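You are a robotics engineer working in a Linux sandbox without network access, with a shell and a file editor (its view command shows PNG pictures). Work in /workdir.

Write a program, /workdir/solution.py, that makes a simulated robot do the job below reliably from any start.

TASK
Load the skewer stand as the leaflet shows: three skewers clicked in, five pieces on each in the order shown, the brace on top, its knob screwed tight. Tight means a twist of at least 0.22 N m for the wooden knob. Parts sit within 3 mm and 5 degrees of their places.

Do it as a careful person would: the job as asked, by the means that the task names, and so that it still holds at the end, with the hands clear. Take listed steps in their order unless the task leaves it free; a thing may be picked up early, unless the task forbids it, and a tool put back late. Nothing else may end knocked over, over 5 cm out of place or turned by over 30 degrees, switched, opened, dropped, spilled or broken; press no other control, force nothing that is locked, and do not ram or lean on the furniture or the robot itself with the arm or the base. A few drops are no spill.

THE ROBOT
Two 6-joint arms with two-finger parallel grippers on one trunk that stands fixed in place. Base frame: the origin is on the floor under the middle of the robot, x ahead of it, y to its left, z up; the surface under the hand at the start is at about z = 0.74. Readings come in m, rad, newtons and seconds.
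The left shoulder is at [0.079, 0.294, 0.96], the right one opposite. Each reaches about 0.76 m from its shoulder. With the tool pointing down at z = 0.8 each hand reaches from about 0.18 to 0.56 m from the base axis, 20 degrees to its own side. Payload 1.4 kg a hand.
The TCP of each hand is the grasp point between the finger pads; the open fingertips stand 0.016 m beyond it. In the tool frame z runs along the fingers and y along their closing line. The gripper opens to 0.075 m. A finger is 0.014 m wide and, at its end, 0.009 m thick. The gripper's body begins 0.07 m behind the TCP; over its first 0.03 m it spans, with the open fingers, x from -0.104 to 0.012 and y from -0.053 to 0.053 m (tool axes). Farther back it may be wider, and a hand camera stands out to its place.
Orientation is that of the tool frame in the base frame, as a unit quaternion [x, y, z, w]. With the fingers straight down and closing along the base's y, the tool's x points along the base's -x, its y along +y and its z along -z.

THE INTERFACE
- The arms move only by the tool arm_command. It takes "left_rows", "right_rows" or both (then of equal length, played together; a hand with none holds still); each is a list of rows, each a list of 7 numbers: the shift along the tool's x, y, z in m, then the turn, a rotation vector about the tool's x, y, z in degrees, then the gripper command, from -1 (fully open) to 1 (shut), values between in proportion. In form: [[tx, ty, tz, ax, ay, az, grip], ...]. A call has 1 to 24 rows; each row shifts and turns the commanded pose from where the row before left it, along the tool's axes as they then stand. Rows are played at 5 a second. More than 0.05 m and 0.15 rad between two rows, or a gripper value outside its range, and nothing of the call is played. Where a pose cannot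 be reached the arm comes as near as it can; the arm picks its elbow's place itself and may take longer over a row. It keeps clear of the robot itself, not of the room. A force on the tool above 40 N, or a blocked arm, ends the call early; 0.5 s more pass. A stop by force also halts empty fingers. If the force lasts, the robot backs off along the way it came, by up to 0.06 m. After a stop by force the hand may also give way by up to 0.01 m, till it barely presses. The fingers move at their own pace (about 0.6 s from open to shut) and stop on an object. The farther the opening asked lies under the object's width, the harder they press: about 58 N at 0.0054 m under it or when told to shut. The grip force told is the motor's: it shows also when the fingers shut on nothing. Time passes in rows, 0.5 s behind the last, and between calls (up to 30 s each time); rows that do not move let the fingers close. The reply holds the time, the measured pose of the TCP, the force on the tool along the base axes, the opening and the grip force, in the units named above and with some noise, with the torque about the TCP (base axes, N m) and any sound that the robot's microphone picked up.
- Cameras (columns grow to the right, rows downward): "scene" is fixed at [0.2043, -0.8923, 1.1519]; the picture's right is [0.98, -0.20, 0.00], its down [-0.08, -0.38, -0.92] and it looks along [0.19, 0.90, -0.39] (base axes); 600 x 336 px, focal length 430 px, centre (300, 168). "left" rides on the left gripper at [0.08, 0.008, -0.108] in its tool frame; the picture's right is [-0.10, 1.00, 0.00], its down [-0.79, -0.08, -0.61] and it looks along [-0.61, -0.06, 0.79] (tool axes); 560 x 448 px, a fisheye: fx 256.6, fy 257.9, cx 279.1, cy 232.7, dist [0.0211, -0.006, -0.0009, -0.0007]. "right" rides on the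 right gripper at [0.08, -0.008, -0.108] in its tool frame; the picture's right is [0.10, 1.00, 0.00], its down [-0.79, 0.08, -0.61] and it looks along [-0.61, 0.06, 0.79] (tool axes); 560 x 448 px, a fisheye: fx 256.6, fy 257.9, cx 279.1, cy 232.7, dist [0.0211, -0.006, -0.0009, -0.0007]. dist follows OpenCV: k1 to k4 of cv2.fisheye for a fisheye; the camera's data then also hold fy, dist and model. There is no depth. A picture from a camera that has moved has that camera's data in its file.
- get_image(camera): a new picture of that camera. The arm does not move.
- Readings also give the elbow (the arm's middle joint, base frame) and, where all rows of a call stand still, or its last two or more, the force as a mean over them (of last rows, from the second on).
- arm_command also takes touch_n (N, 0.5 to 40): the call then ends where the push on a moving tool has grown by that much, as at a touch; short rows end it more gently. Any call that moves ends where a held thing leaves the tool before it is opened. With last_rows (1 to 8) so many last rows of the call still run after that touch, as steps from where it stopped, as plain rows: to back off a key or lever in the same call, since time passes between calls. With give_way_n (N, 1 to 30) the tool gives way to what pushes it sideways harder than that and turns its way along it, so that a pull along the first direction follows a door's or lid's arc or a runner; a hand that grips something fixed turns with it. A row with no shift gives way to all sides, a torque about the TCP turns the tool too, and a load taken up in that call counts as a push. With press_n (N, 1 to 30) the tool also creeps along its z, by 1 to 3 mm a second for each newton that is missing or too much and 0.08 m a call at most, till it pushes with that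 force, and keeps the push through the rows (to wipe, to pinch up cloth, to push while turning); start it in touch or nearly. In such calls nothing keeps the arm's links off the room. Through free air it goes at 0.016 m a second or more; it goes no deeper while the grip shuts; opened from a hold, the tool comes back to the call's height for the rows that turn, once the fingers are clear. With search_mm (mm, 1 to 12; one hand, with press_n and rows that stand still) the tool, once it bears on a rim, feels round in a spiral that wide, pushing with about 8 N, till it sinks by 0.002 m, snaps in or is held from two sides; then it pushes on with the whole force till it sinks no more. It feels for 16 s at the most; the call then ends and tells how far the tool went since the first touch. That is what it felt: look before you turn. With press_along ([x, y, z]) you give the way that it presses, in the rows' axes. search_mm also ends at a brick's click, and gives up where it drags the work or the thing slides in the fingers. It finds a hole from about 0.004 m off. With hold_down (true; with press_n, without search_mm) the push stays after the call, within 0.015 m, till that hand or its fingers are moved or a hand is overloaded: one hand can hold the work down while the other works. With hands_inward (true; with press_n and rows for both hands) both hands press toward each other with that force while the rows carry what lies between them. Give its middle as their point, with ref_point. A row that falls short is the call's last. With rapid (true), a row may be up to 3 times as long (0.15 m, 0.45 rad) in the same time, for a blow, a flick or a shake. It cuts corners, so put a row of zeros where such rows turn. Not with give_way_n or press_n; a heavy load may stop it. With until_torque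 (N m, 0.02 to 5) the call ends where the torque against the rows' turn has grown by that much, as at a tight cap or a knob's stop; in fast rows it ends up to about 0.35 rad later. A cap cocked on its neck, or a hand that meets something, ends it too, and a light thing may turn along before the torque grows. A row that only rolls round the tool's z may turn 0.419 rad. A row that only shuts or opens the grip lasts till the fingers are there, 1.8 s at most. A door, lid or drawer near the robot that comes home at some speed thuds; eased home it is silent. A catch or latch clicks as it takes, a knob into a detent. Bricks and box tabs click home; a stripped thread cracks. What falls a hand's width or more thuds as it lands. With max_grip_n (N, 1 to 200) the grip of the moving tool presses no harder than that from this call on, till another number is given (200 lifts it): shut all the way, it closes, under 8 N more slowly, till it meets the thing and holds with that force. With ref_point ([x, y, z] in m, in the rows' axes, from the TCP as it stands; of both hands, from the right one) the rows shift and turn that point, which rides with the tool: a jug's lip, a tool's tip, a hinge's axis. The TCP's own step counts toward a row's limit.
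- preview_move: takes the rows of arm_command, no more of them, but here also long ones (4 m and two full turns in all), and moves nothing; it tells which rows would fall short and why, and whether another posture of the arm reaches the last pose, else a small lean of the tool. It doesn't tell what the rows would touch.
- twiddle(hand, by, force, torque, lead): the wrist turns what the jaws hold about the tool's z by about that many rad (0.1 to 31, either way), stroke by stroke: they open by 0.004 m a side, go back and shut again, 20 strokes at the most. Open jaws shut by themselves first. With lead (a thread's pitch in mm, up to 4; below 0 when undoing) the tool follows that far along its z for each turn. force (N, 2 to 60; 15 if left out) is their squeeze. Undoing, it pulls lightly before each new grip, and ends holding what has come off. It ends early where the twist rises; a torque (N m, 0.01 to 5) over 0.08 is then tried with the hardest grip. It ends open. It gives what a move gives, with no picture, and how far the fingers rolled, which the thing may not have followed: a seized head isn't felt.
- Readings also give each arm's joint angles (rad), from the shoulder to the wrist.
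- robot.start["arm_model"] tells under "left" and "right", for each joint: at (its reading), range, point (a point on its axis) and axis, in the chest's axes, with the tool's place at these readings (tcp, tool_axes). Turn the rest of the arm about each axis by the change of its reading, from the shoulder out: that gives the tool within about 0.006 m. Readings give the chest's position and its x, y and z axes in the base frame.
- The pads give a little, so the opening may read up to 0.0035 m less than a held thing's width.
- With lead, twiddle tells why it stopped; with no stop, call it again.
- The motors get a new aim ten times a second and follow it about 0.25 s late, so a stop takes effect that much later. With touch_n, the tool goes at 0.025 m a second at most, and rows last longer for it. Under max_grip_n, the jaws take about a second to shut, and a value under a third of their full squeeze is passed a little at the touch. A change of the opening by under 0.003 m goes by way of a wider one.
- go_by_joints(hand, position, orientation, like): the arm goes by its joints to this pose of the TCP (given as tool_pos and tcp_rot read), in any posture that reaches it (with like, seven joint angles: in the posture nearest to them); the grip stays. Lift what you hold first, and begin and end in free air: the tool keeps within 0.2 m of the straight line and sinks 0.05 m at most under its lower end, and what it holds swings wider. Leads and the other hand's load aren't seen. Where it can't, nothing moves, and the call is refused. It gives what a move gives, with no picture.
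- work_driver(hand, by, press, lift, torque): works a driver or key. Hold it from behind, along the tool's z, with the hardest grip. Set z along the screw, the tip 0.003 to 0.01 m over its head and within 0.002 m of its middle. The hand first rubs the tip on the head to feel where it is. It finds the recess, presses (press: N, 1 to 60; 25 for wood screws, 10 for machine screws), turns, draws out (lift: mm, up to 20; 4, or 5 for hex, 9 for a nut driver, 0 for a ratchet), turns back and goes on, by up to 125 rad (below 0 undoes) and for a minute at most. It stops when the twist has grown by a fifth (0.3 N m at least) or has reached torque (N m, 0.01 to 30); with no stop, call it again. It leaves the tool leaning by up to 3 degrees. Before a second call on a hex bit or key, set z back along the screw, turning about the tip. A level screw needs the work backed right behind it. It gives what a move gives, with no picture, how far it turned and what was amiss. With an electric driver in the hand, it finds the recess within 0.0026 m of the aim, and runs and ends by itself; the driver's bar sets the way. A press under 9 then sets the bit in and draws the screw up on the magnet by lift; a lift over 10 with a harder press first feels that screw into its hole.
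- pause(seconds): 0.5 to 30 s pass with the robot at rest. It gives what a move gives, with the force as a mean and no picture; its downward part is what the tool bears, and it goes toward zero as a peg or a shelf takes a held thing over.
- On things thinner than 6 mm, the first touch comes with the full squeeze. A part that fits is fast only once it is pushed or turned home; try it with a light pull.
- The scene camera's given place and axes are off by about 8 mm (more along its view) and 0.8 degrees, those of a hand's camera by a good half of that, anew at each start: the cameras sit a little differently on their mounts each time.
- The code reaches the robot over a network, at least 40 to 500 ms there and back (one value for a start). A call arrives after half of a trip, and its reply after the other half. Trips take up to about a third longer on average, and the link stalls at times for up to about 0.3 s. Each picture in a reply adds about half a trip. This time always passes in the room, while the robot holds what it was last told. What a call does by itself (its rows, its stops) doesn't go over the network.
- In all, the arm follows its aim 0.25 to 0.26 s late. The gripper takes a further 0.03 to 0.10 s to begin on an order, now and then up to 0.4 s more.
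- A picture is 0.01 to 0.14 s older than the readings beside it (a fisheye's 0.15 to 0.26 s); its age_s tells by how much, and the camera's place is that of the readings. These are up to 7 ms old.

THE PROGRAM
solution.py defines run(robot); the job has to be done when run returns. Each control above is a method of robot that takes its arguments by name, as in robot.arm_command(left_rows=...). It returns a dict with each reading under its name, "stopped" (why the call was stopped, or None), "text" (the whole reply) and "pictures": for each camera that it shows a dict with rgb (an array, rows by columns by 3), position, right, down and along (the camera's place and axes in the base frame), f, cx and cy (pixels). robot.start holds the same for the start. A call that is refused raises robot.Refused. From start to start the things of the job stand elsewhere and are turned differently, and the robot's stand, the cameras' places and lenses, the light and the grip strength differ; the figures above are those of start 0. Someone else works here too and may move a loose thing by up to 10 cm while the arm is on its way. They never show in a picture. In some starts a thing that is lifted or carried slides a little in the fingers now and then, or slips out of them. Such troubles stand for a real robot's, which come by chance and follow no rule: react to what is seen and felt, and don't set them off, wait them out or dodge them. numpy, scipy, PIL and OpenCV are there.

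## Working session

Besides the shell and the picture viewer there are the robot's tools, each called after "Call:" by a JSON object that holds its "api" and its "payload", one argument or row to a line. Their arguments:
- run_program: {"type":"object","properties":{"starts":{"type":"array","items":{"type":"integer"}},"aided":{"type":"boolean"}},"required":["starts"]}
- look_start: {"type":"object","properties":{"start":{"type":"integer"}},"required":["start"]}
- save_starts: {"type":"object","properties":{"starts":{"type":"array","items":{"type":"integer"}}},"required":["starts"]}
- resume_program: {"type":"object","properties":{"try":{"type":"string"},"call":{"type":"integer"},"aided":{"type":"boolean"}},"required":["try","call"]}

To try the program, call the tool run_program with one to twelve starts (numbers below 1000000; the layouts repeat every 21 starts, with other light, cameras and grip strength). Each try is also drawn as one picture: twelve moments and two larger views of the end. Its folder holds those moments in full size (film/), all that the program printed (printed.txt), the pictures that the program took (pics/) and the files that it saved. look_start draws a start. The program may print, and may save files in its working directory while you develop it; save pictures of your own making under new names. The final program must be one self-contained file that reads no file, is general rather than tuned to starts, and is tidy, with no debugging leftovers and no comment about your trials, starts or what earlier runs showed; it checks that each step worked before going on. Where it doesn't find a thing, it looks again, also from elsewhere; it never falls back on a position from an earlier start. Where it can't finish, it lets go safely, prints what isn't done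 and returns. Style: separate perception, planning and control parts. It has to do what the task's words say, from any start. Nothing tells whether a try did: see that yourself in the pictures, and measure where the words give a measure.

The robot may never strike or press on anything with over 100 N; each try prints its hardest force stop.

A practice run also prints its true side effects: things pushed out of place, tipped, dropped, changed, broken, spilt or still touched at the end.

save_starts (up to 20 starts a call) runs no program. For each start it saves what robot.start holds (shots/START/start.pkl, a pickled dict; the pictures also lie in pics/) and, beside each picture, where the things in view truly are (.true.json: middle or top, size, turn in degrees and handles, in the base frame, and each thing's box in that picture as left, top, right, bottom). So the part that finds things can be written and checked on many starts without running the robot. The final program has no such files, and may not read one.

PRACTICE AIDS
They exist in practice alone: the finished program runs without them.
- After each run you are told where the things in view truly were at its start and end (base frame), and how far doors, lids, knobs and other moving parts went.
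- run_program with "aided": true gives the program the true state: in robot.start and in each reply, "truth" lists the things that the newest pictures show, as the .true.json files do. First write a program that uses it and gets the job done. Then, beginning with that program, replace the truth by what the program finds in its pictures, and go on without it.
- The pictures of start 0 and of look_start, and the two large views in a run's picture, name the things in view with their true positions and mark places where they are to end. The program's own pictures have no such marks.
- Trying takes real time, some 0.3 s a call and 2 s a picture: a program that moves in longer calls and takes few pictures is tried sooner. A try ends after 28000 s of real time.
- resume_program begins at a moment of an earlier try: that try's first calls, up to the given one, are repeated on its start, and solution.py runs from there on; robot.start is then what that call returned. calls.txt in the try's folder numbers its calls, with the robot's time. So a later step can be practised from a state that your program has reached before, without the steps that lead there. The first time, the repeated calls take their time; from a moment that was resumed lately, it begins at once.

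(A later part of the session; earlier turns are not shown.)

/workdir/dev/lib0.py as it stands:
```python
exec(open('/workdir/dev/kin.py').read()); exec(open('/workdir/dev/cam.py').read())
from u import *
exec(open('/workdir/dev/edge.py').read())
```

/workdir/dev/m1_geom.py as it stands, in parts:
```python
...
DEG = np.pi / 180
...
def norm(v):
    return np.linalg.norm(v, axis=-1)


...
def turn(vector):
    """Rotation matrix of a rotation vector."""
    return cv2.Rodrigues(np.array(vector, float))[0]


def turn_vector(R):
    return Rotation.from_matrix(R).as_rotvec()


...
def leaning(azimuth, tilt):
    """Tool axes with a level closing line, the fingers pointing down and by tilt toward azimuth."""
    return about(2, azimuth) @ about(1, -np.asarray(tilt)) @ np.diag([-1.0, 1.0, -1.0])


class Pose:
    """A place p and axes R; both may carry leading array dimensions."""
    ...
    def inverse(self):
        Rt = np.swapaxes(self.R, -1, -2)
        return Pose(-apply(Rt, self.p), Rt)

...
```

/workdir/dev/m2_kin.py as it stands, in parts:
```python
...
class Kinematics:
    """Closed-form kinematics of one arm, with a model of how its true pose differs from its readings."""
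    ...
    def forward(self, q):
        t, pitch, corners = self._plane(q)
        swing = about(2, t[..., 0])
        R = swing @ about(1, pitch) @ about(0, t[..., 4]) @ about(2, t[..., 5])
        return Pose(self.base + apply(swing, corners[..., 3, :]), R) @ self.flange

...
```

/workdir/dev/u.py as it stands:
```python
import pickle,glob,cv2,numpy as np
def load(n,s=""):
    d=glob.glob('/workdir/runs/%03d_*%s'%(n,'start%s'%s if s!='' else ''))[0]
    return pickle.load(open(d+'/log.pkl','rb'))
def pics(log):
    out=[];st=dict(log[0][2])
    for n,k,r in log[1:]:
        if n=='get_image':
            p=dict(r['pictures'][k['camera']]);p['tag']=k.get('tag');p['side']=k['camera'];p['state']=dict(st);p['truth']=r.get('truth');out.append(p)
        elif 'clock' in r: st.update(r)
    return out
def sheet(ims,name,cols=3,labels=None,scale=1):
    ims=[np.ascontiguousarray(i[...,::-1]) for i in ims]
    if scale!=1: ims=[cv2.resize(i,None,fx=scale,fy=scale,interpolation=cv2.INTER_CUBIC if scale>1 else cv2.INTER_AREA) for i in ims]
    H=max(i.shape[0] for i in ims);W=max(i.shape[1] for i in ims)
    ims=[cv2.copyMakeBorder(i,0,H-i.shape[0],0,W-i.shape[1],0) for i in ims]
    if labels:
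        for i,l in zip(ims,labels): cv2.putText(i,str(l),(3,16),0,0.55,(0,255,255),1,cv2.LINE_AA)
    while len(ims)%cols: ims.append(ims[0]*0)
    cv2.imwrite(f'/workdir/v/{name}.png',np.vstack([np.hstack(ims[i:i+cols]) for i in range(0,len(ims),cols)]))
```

View /workdir/start0/pics/000_scene.png

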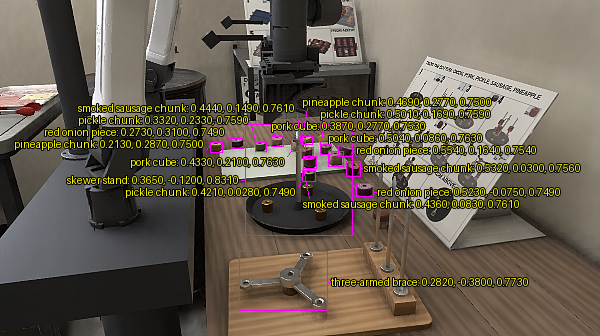

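```bash
cd /workdir/dev; cat old/g7.py; cat old/g2.py; cat t1.py; ls ../v; ls ../runs; cat ../shots/0/pics/000_scene.true.json | head -c 1500
```

```text
src=open('g6.py').read();exec(src[:src.index('r=np.arange(-12')])
Vx=np.array([[-32.9, 0.7, -11.4], [-19.7, -0.3, 3.0], [-7.5, -0.7, 14.3], [-5.9, -0.7, 16.0], [3.0, -0.5, 16.0], [4.5, 1.5, 17.6], [3.5, 5.4, 0.7], [3.9, 7.0, -9.6], [3.4, 16.6, -31.7]])
out=[]
for s in range(40):
    st=pickle.load(open(f'../shots/{s}/start.pkl','rb'))
    for c in ['left','right']:
        v=nominal(Pic(st['pictures'][c]),c);A,T,use=pts(Vx,0.075);uv,n=prj(v,A,T)
        g=np.stack(np.meshgrid(np.arange(-12,12.1,1),np.arange(-12,12.1,1),np.arange(-21,21.1,3)),-1).reshape(-1,3)/1000;D=g@v.R.T
        U=v.project(A[None]-D[:,None]);sc=np.clip(sample(v.lum,U+1.5*n)-sample(v.lum,U-1.5*n),-0.1,0.3).mean(1);d=D[sc.argmax()]
        for reach in (3,2):
            uv,n=prj(v,A-d,T);e,ok=find_edges(v,-v.lum.astype(np.float32),uv,n,reach,0.25)
            r=least_squares(lambda d:((v.project(A-d)-e)*n).sum(1)[ok],d,loss='cauchy',f_scale=0.5,x_scale=0.001);d=r.x
        out.append(np.r_[d*1000,v.R.T@d*1000,ok.sum(),np.median(np.abs(r.fun))])
out=np.array(out);np.set_printoptions(suppress=True,precision=2);print(out[:8]);g=out[out[:,6]>45];print(len(g),g.mean(0),g.std(0),np.abs(g).max(0),sep='\n')
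from lib0 import *
P=pics(load(5));truth=P[0]['truth'];pose=pickle.load(open('pose5.pkl','rb'))
ids=[0,1,2,3,4,5,6,7,8,9,11,12,13,14,16,17,22,24,25,26]
V=[Pic(P[i]) for i in ids]
def rbox(w,h,rc,re):
    out=[]
    for dr,z in [(re,-h/2),(re*.29,-h/2+re*.29),(0,-h/2+re),(0,h/2-re),(re*.29,h/2-re*.29),(re,h/2)]:
        for q in range(4):
            for t in np.linspace(0,np.pi/2,7):
                a=q*np.pi/2+t;c=(w/2-rc)*np.sqrt(2)
                out.append([c*np.cos(q*np.pi/2+np.pi/4)+(rc-dr)*np.cos(a),c*np.sin(q*np.pi/2+np.pi/4)+(rc-dr)*np.sin(a),z])
    return np.array(out)
def rcyl(w,h,re): return lathe(*[(w/2-dr,z) for dr,z in [(re,-h/2),(re*.29,-h/2+re*.29),(0,-h/2+re),(0,h/2-re),(re*.29,h/2-re*.29),(re,h/2)]])
G=dict(a=65,sr=10,sz=764,sb=744,rr=105,rz=756,rb=97,cx=365,cy=-120,yaw=0,
 onion_w=34,onion_h=18,onion_e=2,pickle_w=28,pickle_h=19,pickle_e=2,sausage_w=30,sausage_h=23,sausage_e=2,pork_w=30,pork_h=27,pork_e=2,pork_c=5,pineapple_w=30,pineapple_h=20,pineapple_e=2,pineapple_c=5)
K=list(G);g0=np.array([G[k] for k in K],float)
T=[t for t in truth[2:] if t['tilt']==0]
def parts(g,dp):
    G=dict(zip(K,g/1000));c=np.array([G['cx'],G['cy'],0]);o=[]
    o.append(('dark',lathe((G['rr'],G['rz']),(G['rr'],G['rz']-0.002),(G['rb'],0.74),n=96)+c))
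    for a in np.radians([180,60,-60])+G['yaw']: o.append(('brass',lathe((G['sr'],G['sb']),(G['sr'],G['sz']))+c+G['a']*np.array([np.cos(a),np.sin(a),0])))
    S={k:(rbox(G[k+'_w'],G[k+'_h'],G[k+'_c'],G[k+'_e']) if k+'_c' in G else rcyl(G[k+'_w'],G[k+'_h'],G[k+'_e'])) for k in ['onion','pork','pickle','sausage','pineapple']}
    for t,d in zip(T,dp):
        k=[k for k in S if k in t['name']][0]
        o.append((k,S[k]@axis_rot((0,0,1),np.radians(t['yaw'])).T+[t['centre'][0]+d[0]/1000,t['centre'][1]+d[1]/1000,t['foot_top_z'][0]+G[k+'_h']/2]))
    return o
x=np.r_[g0,np.zeros(2*len(T)),np.concatenate([pose[i]*1000 for i in ids])];ng=len(g0);nd=ng+2*len(T)
for it,reach in enumerate([5,3,2,2]):
    O=parts(x[:ng],x[ng:nd].reshape(-1,2));off=np.cumsum([0]+[len(X) for _,X in O]);E=[]
    for vi,v0 in enumerate(V):
        v=v0.moved(x[nd+6*vi:nd+6*vi+6]/1000);e=[]
        for oi,(k,X) in enumerate(O):
            if np.linalg.norm(v.project(X.mean(0))-v.c)>260 and oi: continue
            (i,j,t),uv,n=outline(v,X);p,ok=find_edges(v,v.map(k),uv,n,reach)
            if ok.mean()>0.5 or oi==0: e.append((i[ok]+off[oi],j[ok]+off[oi],t[ok],p[ok],n[ok],np.full(ok.sum(),oi)))
        E.append([np.concatenate(c) for c in zip(*e)])
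    def res(x):
        X=np.vstack([X for _,X in parts(x[:ng],x[ng:nd].reshape(-1,2))]);r=[]
        for vi,(i,j,t,p,n,_) in enumerate(E):
            r.append(((V[vi].moved(x[nd+6*vi:nd+6*vi+6]/1000).project(X[i]*(1-t)+X[j]*t)-p)*n).sum(1))
        return np.concatenate(r+[x[ng:nd]*2,(x[:ng]-g0)*0.1])
    r=least_squares(res,x,loss='cauchy',f_scale=0.5,max_nfev=8,diff_step=None);x=r.x
    print(it,len(r.fun),np.median(np.abs(r.fun)))
print({k:round(float(a),2) for k,a in zip(K,x)});print(x[ng:nd].round(1))
pickle.dump({i:x[nd+6*vi:nd+6*vi+6]/1000 for vi,i in enumerate(ids)},open('pose5b.pkl','wb'))
O=parts(x[:ng],x[ng:nd].reshape(-1,2));ims=[]
for vi in [4,17]:
    v=V[vi].moved(x[nd+6*vi:nd+6*vi+6]/1000)
    ims.append(draw(v,[(outline(v,X)[1],(0,255,255)) for k,X in O]+[(E[vi][3],(255,0,0))])[:760])
sheet(ims,'a',1)
exec(open('m1_geom.py').read()+open('m2_kin.py').read())
from u import *
np.set_printoptions(suppress=True,precision=4,linewidth=200)
log=load(5);st=log[0][2]
for sd in ['left','right']:
    K=Kinematics(st['arm_model'][sd],np.array(st['chest position']));print(K.sign,K.links,K.flange.p,K.flange.R,K.base)
    E=[]
    for n,k,r in log[1:]:
        if n!='arm_command':continue
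        q=np.array(r[sd+'_joint angles'])[K.joints];T=K.forward(q);q2,room=K.inverse(T)
        E.append([norm(T.p-r[sd+'_tool_pos']),norm(turn_vector(T.R.T@Rotation.from_quat(r[sd+'_tcp_rot']).as_matrix())),abs(q2-q).max(),room])
    print(np.max(E,0),np.min(E,0))
for z in (0.93,0.94,0.95):
  for r in (0.40,0.412,0.437,0.466):
    for t in (0,5,10,15):
        az=np.arange(-125,126,1)*DEG;q,room=K.inverse(Pose(np.tile([0.06+r,-0.3,z],(len(az),1)),leaning(az,0*az+t*DEG)));ok=room>0.01
        e=np.flatnonzero(np.diff(np.r_[0,ok,0]));print(z,r,t,e-125,end=' | ')
    print()
a.png
b.png
h0.png
leaf.png
r0.png
r1.png
s0.png
scenes0.png
scenes1.png
002_start20
004_start0
005_start0
006_start0
006_start6
{"time_s": 0.0, "things": [{"name": "skewer stand", "centre": [0.365, -0.12, 0.831], "size": [0.216, 0.211, 0.182], "yaw": -90.0, "tilt": 0, "foot_top_z": [0.74, 0.922], "box": [245, 124, 352, 235]}, {"name": "three-armed brace", "centre": [0.282, -0.38, 0.773], "size": [0.131, 0.116, 0.014], "yaw": -94.0, "tilt": 0, "foot_top_z": [0.766, 0.78], "box": [239, 251, 327, 310]}, {"name": "red onion piece", "centre": [0.273, 0.31, 0.749], "size": [0.035, 0.035, 0.018], "yaw": -139.0, "tilt": 0, "foot_top_z": [0.74, 0.758], "box": [231, 138, 243, 148]}, {"name": "red onion piece", "centre": [0.554, 0.164, 0.754], "size": [0.035, 0.035, 0.018], "yaw": 95.0, "tilt": 20, "foot_top_z": [0.739, 0.769], "box": [338, 145, 352, 156]}, {"name": "red onion piece", "centre": [0.523, -0.075, 0.749], "size": [0.035, 0.035, 0.018], "yaw": 141.0, "tilt": 0, "foot_top_z": [0.74, 0.758], "box": [356, 183, 373, 196]}, {"name": "pork cube", "centre": [0.387, 0.277, 0.753], "size": [0.03, 0.03, 0.027], "yaw": -17.0, "tilt": 0, "foot_top_z": [0.74, 0.767], "box": [271, 136, 283, 146]}, {"name": "pork cube",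 "centre": [0.504, 0.086, 0.763], "size": [0.03, 0.03, 0.027], "yaw": -90.0, "tilt": 0, "foot_top_z": [0.75, 0.777], "box": [328, 151, 343, 166]}, {"name": "pork cube", "centre": [0.433, 0.21, 0.763], "size": [0.03, 0.03, 0.027], "yaw": -72.0, "tilt": 0, "foot_top_z": [0.75, 0.777], "box": [291, 139, 305, 151]}, {"name": "pickle chunk", "centre": [0.332, 0.233, 0.759], "size": [0.029, 0.029, 0.019], 
```

```bash
cd /workdir/dev; python -c "
from u import *
P=pics(load(5))
for i,p in enumerate(P): print(i,p['side'],p['tag'],np.round(p['state'][p['side']+'_tool_pos'],3))
sheet([P[i]['rgb'] for i in (0,3,6,12,17,22)],'a',3)
"; cat ../runs/006_start0/printed.txt | head -30; ls ../runs/005_start0
```

```text
0 right a [ 0.3   -0.147  0.991]
1 right b [ 0.402 -0.119  0.992]
2 right c [ 0.402 -0.12   0.957]
3 right d [ 0.399 -0.171  0.959]
4 right e [ 0.35  -0.169  0.962]
5 right f [ 0.332 -0.249  0.961]
6 right g [ 0.302 -0.38   0.961]
7 right brace [ 0.279 -0.38   0.849]
8 right brace2 [ 0.279 -0.38   0.818]
9 right skew [ 0.333 -0.38   0.864]
10 right skew2 [ 0.331 -0.38   0.901]
11 right h [ 0.33  -0.381  0.971]
12 right knob [ 0.45  -0.249  0.97 ]
13 right knob2 [ 0.498 -0.22   0.857]
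14 right leaf [ 0.52  -0.218  0.971]
15 right leaf2 [ 0.56  -0.18   0.951]
16 right i [ 0.45  -0.2    0.988]
17 right j [ 0.28  -0.418  0.98 ]
18 right gap [ 0.279 -0.419  0.98 ]
19 right gap [ 0.279 -0.419  0.98 ]
20 right gap [ 0.279 -0.419  0.98 ]
21 right gap [ 0.279 -0.419  0.98 ]
22 left la [0.401 0.151 0.961]
23 left lb [0.419 0.15  0.818]
24 left lc [0.42  0.151 0.819]
25 left ld [0.42  0.15  0.821]
26 left le [0.399 0.048 0.96 ]
27 left lf [ 0.395 -0.069  0.961]
28 left lg [ 0.395 -0.172  0.959]
29 left lh [ 0.304 -0.12   0.958]
30 left gap [ 0.303 -0.12   0.957]
31 left gap [ 0.302 -0.119  0.958]
32 left gap [ 0.302 -0.118  0.957]
33 left gap [ 0.302 -0.118  0.957]
calls.txt
film
film.png
log.pkl
pics
printed.txt
solution.py
```

View /workdir/v/a.png

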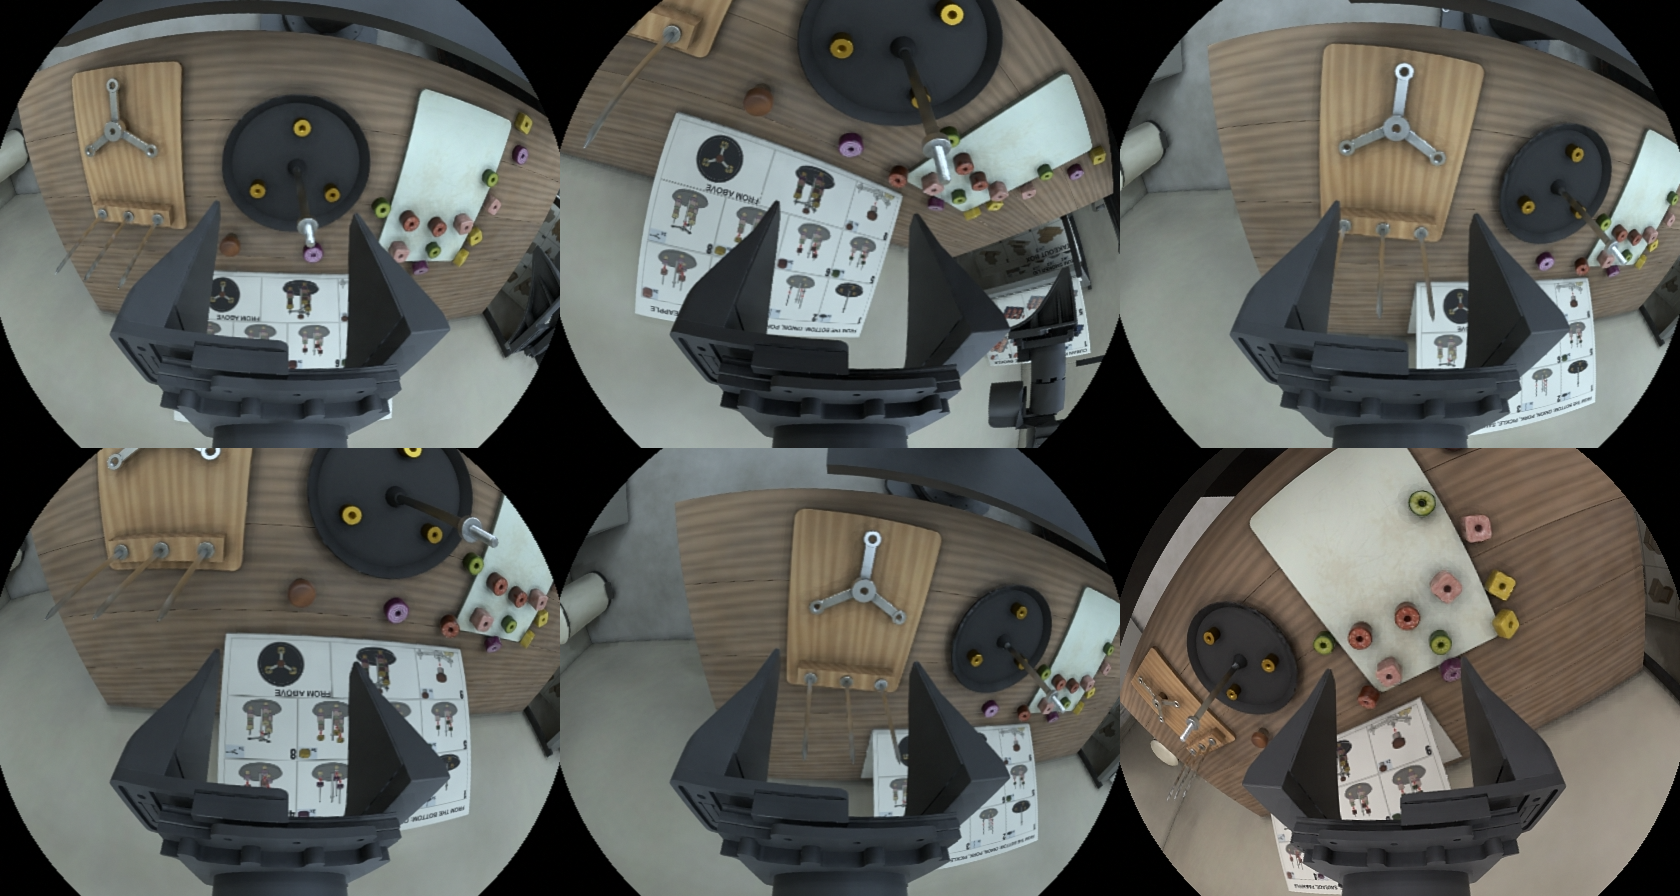

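```bash
cd /workdir; df -h . | tail -1; ls runs/005_start0/pics | head -12; head -8 runs/005_start0/calls.txt | cut -c1-250; cat runs/005_start0/pics/$(ls runs/005_start0/pics | grep json | sed -n 5p); cd dev; python t1.py | head -24; python -c "
from u import *
l=load(5); print(l[1][2]['text']); print(l[1][2].keys()); print(l[2][2].keys(), l[2][2]['pictures']['right'].keys(), l[2][2]['text'][:400])"
```

```text
/dev/vda        252G  1.6G   80G   2% /
000_left.json
000_left.png
000_right.json
000_right.png
000_scene.json
000_scene.png
003_right.json
003_right.png
006_right.json
006_right.png
010_right.json
010_right.png
1 0.9 s arm_command
2 2.0 s arm_command
3 2.3 s get_image
4 3.9 s arm_command
5 5.0 s arm_command
6 5.4 s get_image
7 7.2 s arm_command
8 8.3 s arm_command
{"position": [0.3035, -0.1259, 1.084], "right": [-0.0882, 0.9959, -0.0169], "down": [0.6641, 0.0715, 0.7443], "along": [0.7424, 0.0544, -0.6676], "f": 256.6, "cx": 279.1, "cy": 232.7, "fy": 257.9, "dist": [0.0211, -0.006, -0.0009, -0.0007], "model": "fisheye", "age_s": 0.242}[-1.  1.  1.  1.  1.  1.] [[ 0.02   -0.      0.0409]
 [ 0.0001  0.      0.264 ]
 [ 0.2449 -0.      0.0601]
 [ 0.0001  0.     -0.074 ]] [-0.044  -0.     -0.1663] [[-1.     -0.      0.0001]
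 [-0.      1.     -0.    ]
 [-0.0001 -0.     -1.    ]] [0.06   0.3    0.9193]
[0.0009 0.0036 0.     0.9739] [0.0002 0.0005 0.     0.1329]
[ 1.  1.  1.  1. -1. -1.] [[ 0.02    0.      0.0409]
 [ 0.      0.      0.264 ]
 [ 0.245  -0.      0.06  ]
 [ 0.     -0.     -0.074 ]] [-0.044  -0.0001 -0.1663] [[-1.     -0.0002 -0.0001]
 [-0.0002  1.      0.    ]
 [ 0.0001  0.     -1.    ]] [ 0.06   -0.3     0.9193]
[0.0007 0.003  0.     0.8562] [0.0001 0.0002 0.     0.1569]
0.93 0.4 0 [-123  124] | 0.93 0.4 5 [-121  122] | 0.93 0.4 10 [-118  119] | 0.93 0.4 15 [-116  117] | 
0.93 0.412 0 [-122  123] | 0.93 0.412 5 [-120  121] | 0.93 0.412 10 [-118  119] | 0.93 0.412 15 [-116  117] | 
0.93 0.437 0 [-122  -27   28  123] | 0.93 0.437 5 [-120  121] | 0.93 0.437 10 [-118  119] | 0.93 0.437 15 [-116  117] | 
0.93 0.466 0 [-122  -78   79  123] | 0.93 0.466 5 [-120  -46   47  121] | 0.93 0.466 10 [-105  106] | 0.93 0.466 15 [-95  96] | 
0.94 0.4 0 [-123  124] | 0.94 0.4 5 [-121  122] | 0.94 0.4 10 [-118  119] | 0.94 0.4 15 [-116  117] | 
0.94 0.412 0 [-122  123] | 0.94 0.412 5 [-120  121] | 0.94 0.412 10 [-118  119] | 0.94 0.412 15 [-116  117] | 
0.94 0.437 0 [-122  -46   47  123] | 0.94 0.437 5 [-120  121] | 0.94 0.437 10 [-118  119] | 0.94 0.437 15 [-109  110] | 
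0.94 0.466 0 [-122  -89   90  123] | 0.94 0.466 5 [-120  -90   90  121] | 0.94 0.466 10 [-87  89] | 0.94 0.466 15 [-87  88] | 
0.95 0.4 0 [-123  124] | 0.95 0.4 5 [-121  122] | 0.95 0.4 10 [-118  119] | 0.95 0.4 15 [-116  117] | 
0.95 0.412 0 [-122  123] | 0.95 0.412 5 [-120  121] | 0.95 0.412 10 [-118  119] | 0.95 0.412 15 [-116  117] | 
clock: 0.9
left_tool_pos: [0.3461, 0.1955, 0.9624]
left_tcp_rot: [0.0, 1.0, 0.003, 0.007]
left_contact_force: [0.1, -0.1, -0.6]
left_moment: [-0.02, 0.02, -0.02]
left_finger_gap: 0.0748
left_grip_force: 0.1
left_joint angles: [0.311, 0.274, 0.0, 1.58, 1.278, 1.58, 0.311]
left_elbow: [0.1466, 0.2712, 1.2159]
right_tool_pos: [0.2996, -0.1467, 0.9872]
right_tcp_rot: [-0.001, 1.0, 0.003, -0.002]
right_contact_force: [-1.0, 0.3, -1.3]
right_moment: [0.03, -0.06, 0.04]
right_finger_gap: 0.075
right_grip_force: 0.1
right_joint angles: [0.492, 0.194, 0.0, 1.585, 1.365, 1.566, 0.49]
right_elbow: [0.1221, -0.2664, 1.2191]
right joints allow a turn about the tool's z of: [1.571, -2.618]
chest position: [-0.0, 0.0, 0.9602]
chest axes: [[1.0, 0.0, 0.0], [0.0, 1.0, 0.0], [0.0, 0.0, 1.0]]
dict_keys(['stopped', 'text', 'clock', 'left_tool_pos', 'left_tcp_rot', 'left_contact_force', 'left_moment', 'left_finger_gap', 'left_grip_force', 'left_joint angles', 'left_elbow', 'right_tool_pos', 'right_tcp_rot', 'right_contact_force', 'right_moment', 'right_finger_gap', 'right_grip_force', 'right_joint angles', 'right_elbow', "right joints allow a turn about the tool's z of", 'chest position', 'chest axes', 'truth', 'pictures'])Traceback (most recent call last):
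  File "<string>", line 3, in <module>
    l=load(5); print(l[1][2]['text']); print(l[1][2].keys()); print(l[2][2].keys(), l[2][2]['pictures']['right'].keys(), l[2][2]['text'][:400])
                                                                                    ~~~~~~~~~~~~~~~~~~~^^^^^^^^^
KeyError: 'right'
```

```bash
cd /workdir/dev; cat old/e3.py; cat old/g6.py | head -30
```

```text
def main(robot,L,R):
    rng=np.random.default_rng(0)
    R.go([0.3,-0.15,1.0]);R.go([0.43,-0.07,0.99],tool_rot(D(30),D(25)))
    L.go([0.38,0.15,0.85],tool_rot(D(-20),D(25)))
    for i in range(70):
        rows=[]
        for A in (L,R):
            s=[0.001,0.003,0.006][i%3]
            rows.append([[*(rng.normal(size=3)*s),*(rng.normal(size=3)*s*100),-1]])
        robot.arm_command(left_rows=rows[0],right_rows=rows[1])
        if i%10==9: robot.pause(seconds=1)
        if i%10==4: robot.arm_command(left_rows=[[0]*6+[-1]],right_rows=[[0]*6+[-1]])
        if i%10==0: L.look();R.look()
from lib0 import *
def nominal(v,side):
    s=1 if side=='left' else -1
    v=copy.copy(v);v.p=np.array([0.0798,0.0078*s,-0.1084]);a=np.array([-0.6092,-0.0596*s,0.7907]);r=np.array([-0.0972*s,0.9953,0]);v.R=ortho(np.array([r,np.cross(a,r),a]).T);return v
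P=pics(load(5))
S=[(nominal(Pic(P[i]),P[i]['side']),P[i]['state'][P[i]['side']+'_finger_gap'],int(P[i]['side']=='left')) for i in [4,10,7,12,13,15,16,18,19,20,21,22,25,26,27,28,29,30,31,32,33]]
# inner edge (3 segs), tip (2), outer (3)
Vx=np.array([[-26,0,-16],[-17,0,2],[-7,0,14],[-1,0.3,16],[3,1.3,16],[4,2.6,14],[5,5.5,0],[6,9.5,-11],[7,19,-31]],float)
N=[5,6,4,1,1,5,4,7]
def pts(Vx,gap):
    t=[(k,f) for k,n in enumerate(N) for f in (np.arange(n)+.5)/n]
    A=np.array([Vx[k]*(1-f)+Vx[k+1]*f for k,f in t])/1000;T=np.array([Vx[k+1]-Vx[k] for k,f in t])/1000
    use=np.array([k>=(0 if gap>0.045 else 4 if gap>0.005 else 5) for k,f in t])
    A[:,1]+=gap/2;m=np.array([1,-1,1])
    return np.vstack([A,A*m]),np.vstack([T,-T*m]),np.r_[use,use]
def prj(v,A,T,use=None):
    uv=v.project(A);g=v.project(A+0.01*T)-uv;n=np.stack([g[:,1],-g[:,0]],1);return uv,n/np.linalg.norm(n,axis=1)[:,None]
r=np.arange(-12,12.1,1)/1000;D=np.stack(np.meshgrid(r,r,r),-1).reshape(-1,3);sc=np.zeros((2,len(D)))
for v,g,c in S:
    A,T,use=pts(Vx,g);uv,n=prj(v,A,T);U=v.project(A[None]-D[:,None]);sc[c]+=(np.clip(sample(v.lum,U+1.5*n)-sample(v.lum,U-1.5*n),-0.1,0.4)*use).mean(1)
X=D[sc.argmax(1)]*1000;print(X)
x=np.r_[Vx.ravel(),X.ravel()];nv=Vx.size;x0=x.copy()
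W=np.full(Vx.shape,0.3);W[3:5,2]=5;W[4,0]=5
for reach in [3,2,2,1.5]:
    E=[]
    for v,g,k in S:
        w=v.moved(np.r_[x[nv+3*k:nv+3*k+3]/1000,0,0,0]);A,T,use=pts(x[:nv].reshape(-1,3),g);uv,n=prj(w,A,T);e,ok=find_edges(w,-w.lum.astype(np.float32),uv,n,reach,0.25);E.append((e,n,ok&use))
    def res(x):
        d=x[nv:].reshape(-1,3)
        return np.concatenate([((v.project(pts(x[:nv].reshape(-1,3),g)[0]-d[k]/1000)-e)*n).sum(1)*ok for (v,g,k),(e,n,ok) in zip(S,E)]+[(x-x0)[:nv]*W.ravel()])
```

```bash
cd /workdir/dev; cat > m6_arm.py <<'EOF'
# ======================================================================================
# Control
# ======================================================================================

class Arm:
    """Drives one arm along joint paths, making up for the friction in its joints."""

    DEAD_BAND = np.array([5, 12, 10, 7, 8, 6]) * 1e-3
    WIDEST = 0.075

    def __init__(self, robot, side, readings):
        self.robot, self.side, self.readings = robot, side, readings
        self.kin = Kinematics(readings["arm_model"][side], np.array(readings["chest position"], float))
        self.lead = np.zeros(6)
        self.opening = self.WIDEST

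    def read(self, name):
        return np.array(self.readings[f"{self.side}_{name}"], float)

    @property
    def q(self):
        return self.read("joint angles")[self.kin.joints]

    @property
    def gap(self):
        return float(self.read("finger_gap"))

    def call(self, control, **arguments):
        reply = getattr(self.robot, control)(**arguments)
        self.readings.update(reply)
        return reply

    def send(self, steps, **options):
        """Plays steps (shift and turn in the tool's axes) with the present opening."""
        grip = float(np.clip(1 - 2 * self.opening / self.WIDEST, -1, 1))
        rows = [[*map(float, step[:3]), *map(float, step[3:] / DEG), grip] for step in np.atleast_2d(steps)]
        return self.call("arm_command", **{self.side + "_rows": rows}, **options)

    def jaws(self, opening, **options):
        self.opening = opening
        return self.send(np.zeros(6), **options)

    def paced(self, path, stride):
        """The path cut into rows of at most stride, with a gentle start and end."""
        path = np.vstack([self.q, path])
        dense = np.vstack([np.linspace(a, b, 8, endpoint=False) for a, b in zip(path, path[1:])] + [path[-1]])
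        tool = self.kin.forward(dense)
        swing = norm(turn_vector(np.swapaxes(tool.R[:-1], 1, 2) @ tool.R[1:]))
        cost = np.r_[0, np.cumsum(np.maximum(norm(np.diff(tool.p, axis=0)) / stride, swing / 0.12) + 1e-9)]
        count = int(np.ceil(cost[-1] + 1.2)) if cost[-1] > 0.3 else 1
        pace = np.ones(count)
        pace[0], pace[-1] = 0.5, 0.3
        at = np.cumsum(pace) / pace.sum() * cost[-1]
        return np.stack([np.interp(at, cost, joint) for joint in dense.T], 1)

    def follow(self, path, stride=0.04, **options):
        """Takes the joint readings along path; returns why it was stopped, or None."""
        goals = self.paced(path, stride)
        for part in np.array_split(goals, -(-len(goals) // 23)):
            before = self.q
            aims, at, lead = [before + self.lead], before, self.lead
            for goal in part:
                moving = abs(goal - at) > 1e-3
                lead = np.where(moving, 0.8 * self.DEAD_BAND * np.sign(goal - at), lead)
                at = np.where(moving, goal, at)
                aims.append(at + lead)
            aimed = self.kin.forward(np.array(aims + aims[-1:]))
            steps = aimed[:-1].inverse() @ aimed[1:]
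            stopped = self.send(np.hstack([steps.p, turn_vector(steps.R)]), **options)["stopped"]
            if stopped:
                self.lead = np.zeros(6)
                return stopped
            tracked = np.clip(aims[-1] - self.q, -1.5 * self.DEAD_BAND, 1.5 * self.DEAD_BAND)
            self.lead = np.where(abs(self.q - before) > 0.02, 0.6 * tracked + 0.4 * lead, tracked)
        return None
EOF
cat > rec.py <<'EOF'

# ---- development only ----
import pickle, time
class Rec:
    def __init__(s, robot):
        s._r=robot; s.start=robot.start; s.Refused=robot.Refused; s.log=[('start',{},robot.start)]; s.tag=''; s.n=0
    def __getattr__(s,n):
        f=getattr(s._r,n)
        def g(**k):
            s.n+=1
            r=f(**k); s.log.append((n,dict(k,tag=s.tag),r)); return r
        return g
    def save(s): pickle.dump(s.log,open('log.pkl','wb'))
np.set_printoptions(suppress=True,precision=4,linewidth=200)
def run(robot):
    robot=Rec(robot)
    try: main(robot)
    finally: robot.save()
EOF
cat > e4.py <<'EOF'
def main(robot):
    st=dict(robot.start)
    L,R=Arm(robot,'left',st),Arm(robot,'right',st)
    def go(A,x,y,z,az,t):
        q,room=A.kin.inverse(Pose([x,y,z],leaning(az*DEG,t*DEG)))
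        s=A.follow([q]); print(A.side,round(float(room),2),s,((A.q-q)*1000).round(),(A.kin.forward(A.q).p-[x,y,z])*1000)
        robot.get_image(camera=A.side)
    go(L,0.28,0.26,1.0,-10,0)
    go(R,0.30,-0.40,0.99,0,0)
    go(R,0.44,-0.34,0.98,20,12)
    go(R,0.42,-0.12,0.99,45,15)
    go(R,0.30,-0.17,1.0,15,0)
    go(R,0.27,-0.27,0.90,35,10)
    go(R,0.27,-0.42,0.99,-15,0)
    go(L,0.46,0.22,0.98,-10,15)
    go(L,0.48,0.20,0.87,-30,25)
    go(L,0.31,0.14,0.87,-40,12)
    go(L,0.30,0.10,0.99,-40,10)
    go(L,0.40,0.0,0.99,-45,22)
EOF
cat > build.sh <<'EOF'
#!/bin/bash
# build.sh [extra dev files...]: modules (+ recorder and extras) -> solution.py
cd /workdir/dev
if [ $# -gt 0 ]; then cat m[0-9]*.py rec.py "$@" > ../solution.py; else cat m[0-9]*.py > ../solution.py; fi
python -m py_compile ../solution.py && wc -l ../solution.py
EOF
chmod +x build.sh; ./build.sh e4.py
```

```text
329 ../solution.py
```

Call:
{"api": "run_program", "payload": {
  "starts": [0,2,7],
  "aided": true
}}

```text
start 0: the program ran to its end; ended at 34 s after 24 calls; force stops 0; side effects: none; picture: runs/007_start0/film.png
truly, at the start (base frame, m): skewer stand middle [0.365, -0.12, 0.831], turned -90.0 degrees; three-armed brace middle [0.282, -0.38, 0.773], turned -94.0 degrees; red onion piece middle [0.273, 0.31, 0.749], turned -139.0 degrees; red onion piece middle [0.554, 0.164, 0.754], turned 95.0 degrees; red onion piece middle [0.523, -0.075, 0.749], turned 141.0 degrees; pork cube middle [0.387, 0.277, 0.753], turned -17.0 degrees; pork cube middle [0.504, 0.086, 0.763], turned -90.0 degrees; pork cube middle [0.433, 0.21, 0.763], turned -72.0 degrees; pickle chunk middle [0.332, 0.233, 0.759], turned 105.0 degrees; pickle chunk middle [0.421, 0.028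, 0.749], turned 18.0 degrees; pickle chunk middle [0.501, 0.169, 0.759], turned -7.0 degrees; smoked sausage chunk middle [0.532, 0.03, 0.756], turned -173.0 degrees; smoked sausage chunk middle [0.436, 0.083, 0.761], turned 81.0 degrees; smoked sausage chunk middle [0.444, 0.149, 0.761], turned -100.0 degrees; pineapple chunk middle [0.213, 0.287, 0.75], turned 79.0 degrees; pineapple chunk middle [0.469, 0.277, 0.75], turned -141.0 degrees
truly, at the end (base frame, m): skewer stand middle [0.365, -0.12, 0.831], turned -90.0 degrees; three-armed brace middle [0.282, -0.38, 0.773], turned -94.0 degrees; red onion piece middle [0.273, 0.31, 0.749], turned -139.0 degrees; red onion piece middle [0.554, 0.164, 0.754], turned 95.0 degrees; red onion piece middle [0.523, -0.075, 0.749], turned 141.0 degrees; pork cube middle [0.387, 0.277, 0.753], turned -17.0 degrees; pork cube middle [0.504, 0.086, 0.763], turned -90.0 degrees; pork cube middle [0.433, 0.21, 0.763], turned -72.0 degrees; pickle chunk middle [0.421, 0.028, 0.749], turned 18.0 degrees; pickle chunk middle [0.501, 0.169, 0.759], turned -7.0 degrees; smoked sausage chunk middle [0.532, 0.03, 0.756], turned -173.0 degrees; smoked sausage chunk middle [0.436, 0.083, 0.761], turned 81.0 degrees; smoked sausage chunk middle [0.444, 0.149, 0.761], turned -100.0 degrees; pineapple chunk middle [0.213, 0.287, 0.75], turned 79.0 degrees; pineapple chunk middle [0.469, 0.277, 0.75], turned -141.0 degrees; pineapple chunk middle [0.523, 0.264, 0.757], turned 7.0 degrees
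left 0.14 None [ 3.  6. -5.  1.  3.  1.] [ 0.9017 -0.3446 -0.1361]
right 0.17 None [ 5. -2. 10. -5.  3. 10.] [-0.8199  1.6559 -1.9446]
right 0.31 None [-3. -6.  8. -3. -1. -4.] [-1.3705 -0.8784 -0.1128]
right 0.31 None [ 1. -4.  1. -1.  0. -4.] [-0.2123 -0.0511  1.3167]
right 0.13 None [  2.   7. -11.   7.   0.  -6.] [0.616  0.5629 0.8334]
right 0.67 None [ 5. -5.  2.  2.  4.  8.] [-1.1951  0.4397  0.4185]
right 0.18 None [ -2.  -2.  14. -10.   3.  -9.] [-1.4044 -0.9636 -2.787 ]
left 0.36 None [ 2. -4.  7. -5.  1. -1.] [-0.4546 -0.305  -0.1923]
left 0.99 None [ 3.  5. -3. -0.  2.  6.] [ 0.1191 -1.1894 -1.303 ]
left 0.85 None [-4.  5.  0. -5. -2. -8.] [ 1.2406  0.6399 -1.3611]
left 0.33 None [ 3. -6. 16. -7. -3.  0.] [-2.6673  0.2445 -2.1214]
left 0.38 None [ -1.  -9. -10.   2.   2.   2.] [ 1.3717 -0.4052  6.7965]

start 2: the program ran to its end; ended at 36 s after 24 calls; force stops 0; side effects: none; picture: runs/007_start2/film.png
truly, at the start (base frame, m): skewer stand middle [0.465, -0.07, 0.831], turned -90.0 degrees; three-armed brace middle [0.414, -0.33, 0.773], turned -90.0 degrees; red onion piece middle [0.539, 0.168, 0.759], turned 172.0 degrees; red onion piece middle [0.675, 0.209, 0.749], turned -91.0 degrees; red onion piece middle [0.354, 0.199, 0.759], turned -78.0 degrees; pork cube middle [0.496, 0.32, 0.759], turned -80.0 degrees; pork cube middle [0.629, -0.029, 0.753], turned -73.0 degrees; pork cube middle [0.302, 0.321, 0.753], turned -137.0 degrees; pickle chunk middle [0.514, 0.365, 0.749], turned -169.0 degrees; pickle chunk middle [0.627, 0.084, 0.755], turned 114.0 degrees; pickle chunk middle [0.444, 0.234, 0.759], turned 174.0 degrees; smoked sausage chunk middle [0.563, 0.075, 0.751], turned 170.0 degrees; smoked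 sausage chunk middle [0.653, 0.347, 0.751], turned -121.0 degrees; smoked sausage chunk middle [0.515, 0.222, 0.761], turned -173.0 degrees; pineapple chunk middle [0.296, 0.266, 0.75], turned -153.0 degrees; pineapple chunk middle [0.325, 0.029, 0.75], turned -27.0 degrees
truly, at the end (base frame, m): skewer stand middle [0.465, -0.07, 0.831], turned -90.0 degrees; three-armed brace middle [0.414, -0.33, 0.773], turned -90.0 degrees; red onion piece middle [0.539, 0.168, 0.759], turned 172.0 degrees; red onion piece middle [0.675, 0.209, 0.749], turned -91.0 degrees; red onion piece middle [0.354, 0.199, 0.759], turned -78.0 degrees; pork cube middle [0.496, 0.32, 0.759], turned -80.0 degrees; pork cube middle [0.629, -0.029, 0.753], turned -73.0 degrees; pork cube middle [0.302, 0.321, 0.753], turned -137.0 degrees; pickle chunk middle [0.514, 0.365, 0.749], turned -169.0 degrees; pickle chunk middle [0.627, 0.084, 0.755], turned 114.0 degrees; pickle chunk middle [0.444, 0.234, 0.759], turned 174.0 degrees; smoked sausage chunk middle [0.563, 0.075, 0.751], turned 170.0 degrees; smoked sausage chunk middle [0.653, 0.347, 0.751], turned -121.0 degrees; smoked sausage chunk middle [0.515, 0.222, 0.761], turned -173.0 degrees; pineapple chunk middle [0.296, 0.266, 0.75], turned -153.0 degrees; pineapple chunk middle [0.325, 0.029, 0.75], turned -27.0 degrees
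left 0.14 None [ 3. -0.  1. -8. -5. -2.] [ 1.2556 -1.6125 -0.4813]
right 0.17 None [-0.  0.  2. -4.  2.  4.] [ 0.2474 -0.3555 -0.6314]
right 0.31 None [  2.  -9.  18. -13.   1.   7.] [-1.0287  0.8609 -1.4519]
right 0.31 None [ 1.  3. -8.  7.  2. -6.] [ 0.2965 -0.1204  1.0015]
right 0.13 None [ 0.  2. -3.  5.  5. -3.] [ 0.115  -0.9996  0.3472]
right 0.67 None [-5.  5. -8.  4.  0. -4.] [ 1.427  -0.9275  0.9315]
right 0.18 None [-5. -2.  0.  4.  0. -7.] [-1.7619 -0.7893  0.5846]
left 0.36 None [ 1. -5. 13.  6.  4.  2.] [-4.3168  0.9106 -1.5409]
left 0.99 None [ 3.  2. -4. -3.  8.  6.] [ 1.6967 -0.4722  0.3901]
left 0.85 None [-2. -3.  6. -5.  0. -7.] [-0.0523  1.0975 -0.5479]
left 0.33 None [-2.  2.  3. -4. -1. -4.] [ 0.7609  0.1237 -1.1327]
left 0.38 None [-3. -9. 12.  4. -3. -0.] [-2.147   2.9239  0.2185]

start 7: the program ran to its end; ended at 27 s after 24 calls; force stops 0; side effects: none; picture: runs/007_start7/film.png
truly, at the start (base frame, m): skewer stand middle [0.421, -0.121, 0.831], turned -90.0 degrees; three-armed brace middle [0.418, -0.525, 0.751], turned -10.0 degrees; red onion piece middle [0.247, 0.058, 0.749], turned 78.0 degrees; red onion piece middle [0.566, 0.167, 0.759], turned -105.0 degrees; red onion piece middle [0.535, 0.289, 0.749], turned -139.0 degrees; pork cube middle [0.473, 0.102, 0.763], turned -150.0 degrees; pork cube middle [0.573, 0.072, 0.763], turned -86.0 degrees; pork cube middle [0.504, 0.226, 0.763], turned -179.0 degrees; pickle chunk middle [0.516, 0.03, 0.754], turned 50.0 degrees; pickle chunk middle [0.245, 0.288, 0.749], turned 129.0 degrees; pickle chunk middle [0.344, 0.276, 0.749], turned 39.0 degrees; smoked sausage chunk middle [0.563, -0.159, 0.751], turned 86.0 degrees; smoked sausage chunk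 middle [0.301, 0.186, 0.761], turned 87.0 degrees; smoked sausage chunk middle [0.656, 0.13, 0.751], turned 11.0 degrees; pineapple chunk middle [0.451, 0.304, 0.75], turned -44.0 degrees; pineapple chunk middle [0.577, 0.003, 0.75], turned 44.0 degrees
truly, at the end (base frame, m): skewer stand middle [0.421, -0.121, 0.831], turned -90.0 degrees; three-armed brace middle [0.418, -0.525, 0.751], turned -10.0 degrees; red onion piece middle [0.247, 0.058, 0.749], turned 78.0 degrees; red onion piece middle [0.566, 0.167, 0.759], turned -105.0 degrees; red onion piece middle [0.535, 0.289, 0.749], turned -139.0 degrees; pork cube middle [0.473, 0.102, 0.763], turned -150.0 degrees; pork cube middle [0.573, 0.072, 0.763], turned -86.0 degrees; pork cube middle [0.504, 0.226, 0.763], turned -179.0 degrees; pickle chunk middle [0.516, 0.03, 0.754], turned 50.0 degrees; pickle chunk middle [0.245, 0.288, 0.749], turned 129.0 degrees; pickle chunk middle [0.344, 0.276, 0.749], turned 39.0 degrees; smoked sausage chunk middle [0.563, -0.159, 0.751], turned 86.0 degrees; smoked sausage chunk middle [0.301, 0.186, 0.761], turned 87.0 degrees; smoked sausage chunk middle [0.656, 0.13, 0.751], turned 11.0 degrees; pineapple chunk middle [0.451, 0.304, 0.75], turned -44.0 degrees; pineapple chunk middle [0.577, 0.003, 0.75], turned 44.0 degrees
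left 0.14 None [-1. -0. -6.  6.  0.  4.] [-0.0788  0.1063  1.5505]
right 0.17 None [ 2.  3.  4. -2.  0. -0.] [-0.2902  0.4573 -1.6834]
right 0.31 None [-4.  7. -6.  4. -1. -2.] [ 0.4021 -1.3227 -1.1481]
right 0.31 None [ 1. -4.  6. -0. -2.  3.] [-1.5622  0.0141 -0.3108]
right 0.13 None [-1.  4. -7. -2.  3. -1.] [2.3985 0.2134 0.4198]
right 0.67 None [ 7. -3.  1. -2.  6.  8.] [0.2381 0.8216 0.382 ]
right 0.18 None [ 2.  5.  6. -6.  0.  2.] [ 0.21    0.4203 -2.6184]
left 0.36 None [ -4.   8. -13.  13.  -3.  -8.] [0.0197 1.3622 0.079 ]
left 0.99 None [ -1.  -2. -11.  -1.   6.   3.] [4.1259 0.563  4.0957]
left 0.85 None [ -8.  -2.  13. -16.  -7.  -9.] [ 0.5971  1.5198 -2.3183]
left 0.33 None [ 1.  1. 17. -4. -3. -4.] [-2.5882  1.2763 -4.2979]
left 0.38 None [  6.   5. -27.  22.   2.   9.] [-1.755  -2.2378  4.895 ]
```

```bash
cd /workdir/dev; cat > t2.py <<'EOF'
exec(open('m1_geom.py').read()+open('m2_kin.py').read())
from u import *
np.set_printoptions(suppress=True,precision=4,linewidth=200)
for s in (0,2,7):
  log=load(7,s);st=log[0][2]
  for sd in ['left','right']:
    K=Kinematics(st['arm_model'][sd],np.array(st['chest position']))
    q=np.array(st[sd+'_joint angles'])[K.joints];cmd=K.forward(q)
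    for n,k,r in log[1:]:
        if n!='arm_command' or sd+'_rows' not in k:continue
        qs=[K.inverse(cmd)[0]]
        for w in k[sd+'_rows']:
            cmd=cmd@Pose(w[:3],turn(np.array(w[3:6])*DEG));qs.append(K.inverse(cmd)[0])
        q2=np.array(r[sd+'_joint angles'])[K.joints];sg=np.sign(q2-q)
        print(s,sd[0],len(qs)-1,'dq',((q2-q)*1000).round(),'trail',((qs[-1]-q2)*sg*1000).round(),'last',((qs[-2]-qs[-3])*sg*1000).round(),((cmd.p-K.forward(q2).p)*1000).round(1));q=q2
EOF
python t2.py
```

```text
0 l 5 dq [-130. -284.  178.  118.   -6. -306.] trail [ 7. 15. 13.  4. 10.  5.] last [15. 33. 21. 13.  1. 34.] [-4.4  1.   0.7]
0 l 7 dq [  17.  467. -508. -225.    4.   16.] trail [ 3. 14. 17.  0.  5.  6.] last [ 1. 30. 33. 14. -0.  1.] [ 3.9 -1.6 -0.6]
0 l 6 dq [  16.    7.  464. -623. -135. -299.] trail [ 2.  5.  7.  3.  8. 11.] last [ 1. -0. 36. 48. 11. 24.] [-2.2 -1.4 -3.6]
0 l 7 dq [ 354. -302.  377.  133.  100.  147.] trail [ 7. 16.  8. 12.  8.  8.] last [24. 21. 25.  9.  7. 10.] [-4.2  1.2  2.4]
0 l 6 dq [ 129.   -8. -478.  522.   24.  128.] trail [ 2.  4. 25. 15. 10.  6.] last [10. -0. 39. 41.  2. 10.] [ 1.9 -0.7  7.6]
0 l 6 dq [  21.  377. -522.  -84.  -19.  -56.] trail [ 5. 20. 18. -4.  6.  6.] last [ 2. 33. 44.  7.  2.  5.] [ 0.5 -4.3 -3.4]
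0 r 9 dq [-825.  -84.   -7.  101.   12. -818.] trail [ 9.  8. 18. 11.  3. 15.] last [38.  4.  0.  5.  0. 38.] [ 0.1 -3.8  6.1]
0 r 7 dq [ 235.  293. -355. -131.  -94. -112.] trail [ 5. 14. 16.  1.  6.  6.] last [15. 18. 22.  8.  6.  6.] [ 4.5  2.4 -0.9]
0 r 8 dq [ 562.   41. -101.   -3.    9.  124.] trail [ 4. 11.  8.  4.  5.  6.] last [28.  2.  5.  0.  0.  7.] [ 2.1  2.  -2.1]
0 r 8 dq [   2. -266.  327.  195.   82.  513.] trail [ 1. 17. 19. -0.  6.  8.] last [-0. 14. 18. 10.  4. 27.] [-4.1 -2.5  0.4]
0 r 6 dq [-290. -361.  745. -546.  -70. -623.] trail [11.  9. 11.  7. 10. 13.] last [23. 27. 57. 42.  6. 48.] [-0.9 -1.2 -1. ]
0 r 10 dq [-658.  230. -545.  475.   73.  199.] trail [ 6. 13. 20. 14.  4.  9.] last [25.  9. 22. 19.  3.  8.] [ 0.6 -2.1  2. ]
2 l 9 dq [927. -93. -45. 138. -22. 740.] trail [ 1.  9.  9. 13.  1.  7.] last [43.  4.  2.  7. -0. 34.] [-1.6 -0.4  4.4]
2 l 7 dq [  17.  472. -508. -205.   15.   21.] trail [-0. 15. 14. 11.  3.  2.] last [ 0. 31. 33. 14. -0.  1.] [ 6.1 -0.7 -1.7]
2 l 6 dq [  16.    5.  457. -637. -132. -302.] trail [-1. 11.  8.  4. 13. 13.] last [ 1.  0. 36. 49. 11. 24.] [-2.7 -0.5 -6.4]
2 l 7 dq [ 356. -307.  384.  136.   96.  149.] trail [1. 7. 5. 8. 4. 3.] last [24. 21. 26.  9.  7. 10.] [-2.4  1.7  0.7]
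2 l 6 dq [ 122.    8. -497.  524.   24.  122.] trail [2. 7. 9. 9. 5. 4.] last [10. -0. 39. 41.  2. 10.] [0.2 0.  0.2]
2 l 6 dq [  24.  369. -487.  -84.  -26.  -54.] trail [ 4. 18. 19.  9.  5.  6.] last [ 2. 32. 42.  7.  2.  4.] [ 3.2 -6.2 -1.9]
2 r 11 dq [-959. -298.  269.   33.   -1. -949.] trail [ 4. 10.  6.  9.  8.  8.] last [36. 11. 10.  1. -0. 36.] [-3.6  1.2  1.4]
2 r 7 dq [ 245.  288. -337. -143.  -91.  -94.] trail [ 3. 18. 26. -9.  7. 13.] last [15. 18. 21.  8.  6.  6.] [4.4 1.5 0.2]
2 r 8 dq [ 558.   51. -120.   15.    9.  111.] trail [3. 5. 6. 2. 5. 5.] last [28.  2.  5. -0.  0.  6.] [ 0.4  0.7 -0.5]
2 r 8 dq [   0. -278.  344.  185.   85.  517.] trail [ 0. 15.  9.  5.  3.  5.] last [-0. 15. 18.  9.  4. 27.] [-3.4 -1.4  2.1]
2 r 6 dq [-298. -346.  727. -541.  -79. -637.] trail [ 2. 19. 15.  7.  8.  4.] last [23. 27. 56. 42.  6. 49.] [-1.9  0.5  0.1]
2 r 10 dq [-651.  220. -548.  487.   74.  213.] trail [2. 8. 6. 1. 4. 8.] last [25.  9. 21. 19.  3.  8.] [ 0.7 -1.4 -0.4]
7 l 5 dq [-276. -152.  246.  -96.    9. -441.] trail [ 3.  9. 14. 11.  5.  9.] last [30. 17. 28. 11.  0. 49.] [-0.4  2.  -1.5]
7 l 7 dq [  16.  485. -526. -212.    3.    5.] trail [ 9.  3. -3. 20.  9. 11.] last [ 1. 31. 33. 14. -0.  0.] [ 3.6 -3.4 -1.7]
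7 l 6 dq [  17.  -12.  475. -641. -127. -295.] trail [ 7.  4. 16. 15. 12.  6.] last [ 1. -0. 37. 50. 10. 23.] [-2.4 -4.2 -2.3]
7 l 7 dq [ 354. -302.  398.  122.   91.  150.] trail [13.  4. -0. 10. 12. 13.] last [24. 20. 26.  9.  7. 11.] [-3.2 -0.9  1. ]
7 l 6 dq [ 131.    6. -490.  536.   29.  124.] trail [ 9. 15. 27. 12. 11. 14.] last [10.  0. 40. 42.  2. 10.] [ 1.7 -3.8  2.3]
7 l 6 dq [  30.  384. -540.  -66.  -19.  -45.] trail [ 2. 15.  5. 18.  5.  9.] last [ 2. 32. 44.  7.  2.  5.] [ 3.4 -4.8 -4. ]
7 r 4 dq [194.  14.  11. -12.  -3. 185.] trail [2. 7. 4. 4. 6. 5.] last [32.  2.  1.  2. -0. 31.] [ 0.8  1.7 -2.6]
7 r 7 dq [ 238.  301. -363. -128.  -91.  -99.] trail [7. 3. 2. 9. 5. 3.] last [15. 18. 22.  8.  5.  6.] [ 3.2  3.2 -0.3]
7 r 8 dq [563.  29. -82.  -9.   7. 129.] trail [ 5. 12. 13.  6.  9.  3.] last [28.  2.  5. -0.  0.  6.] [ 3.8  2.5 -0.8]
7 r 8 dq [  -1. -270.  326.  185.   87.  510.] trail [-6. 14. 15.  6.  5.  7.] last [-0. 14. 18. 10.  4. 27.] [-5.1 -1.3  0.6]
7 r 6 dq [-285. -356.  740. -541.  -71. -627.] trail [10.  9.  9.  4. 12. 12.] last [22. 27. 56. 41.  6. 49.] [-1.2 -0.7 -0.6]
7 r 10 dq [-656.  235. -551.  484.   68.  210.] trail [ 9.  7. 15. 11.  5. -1.] last [25.  9. 22. 19.  3.  8.] [-0.5 -3.2  2. ]
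```

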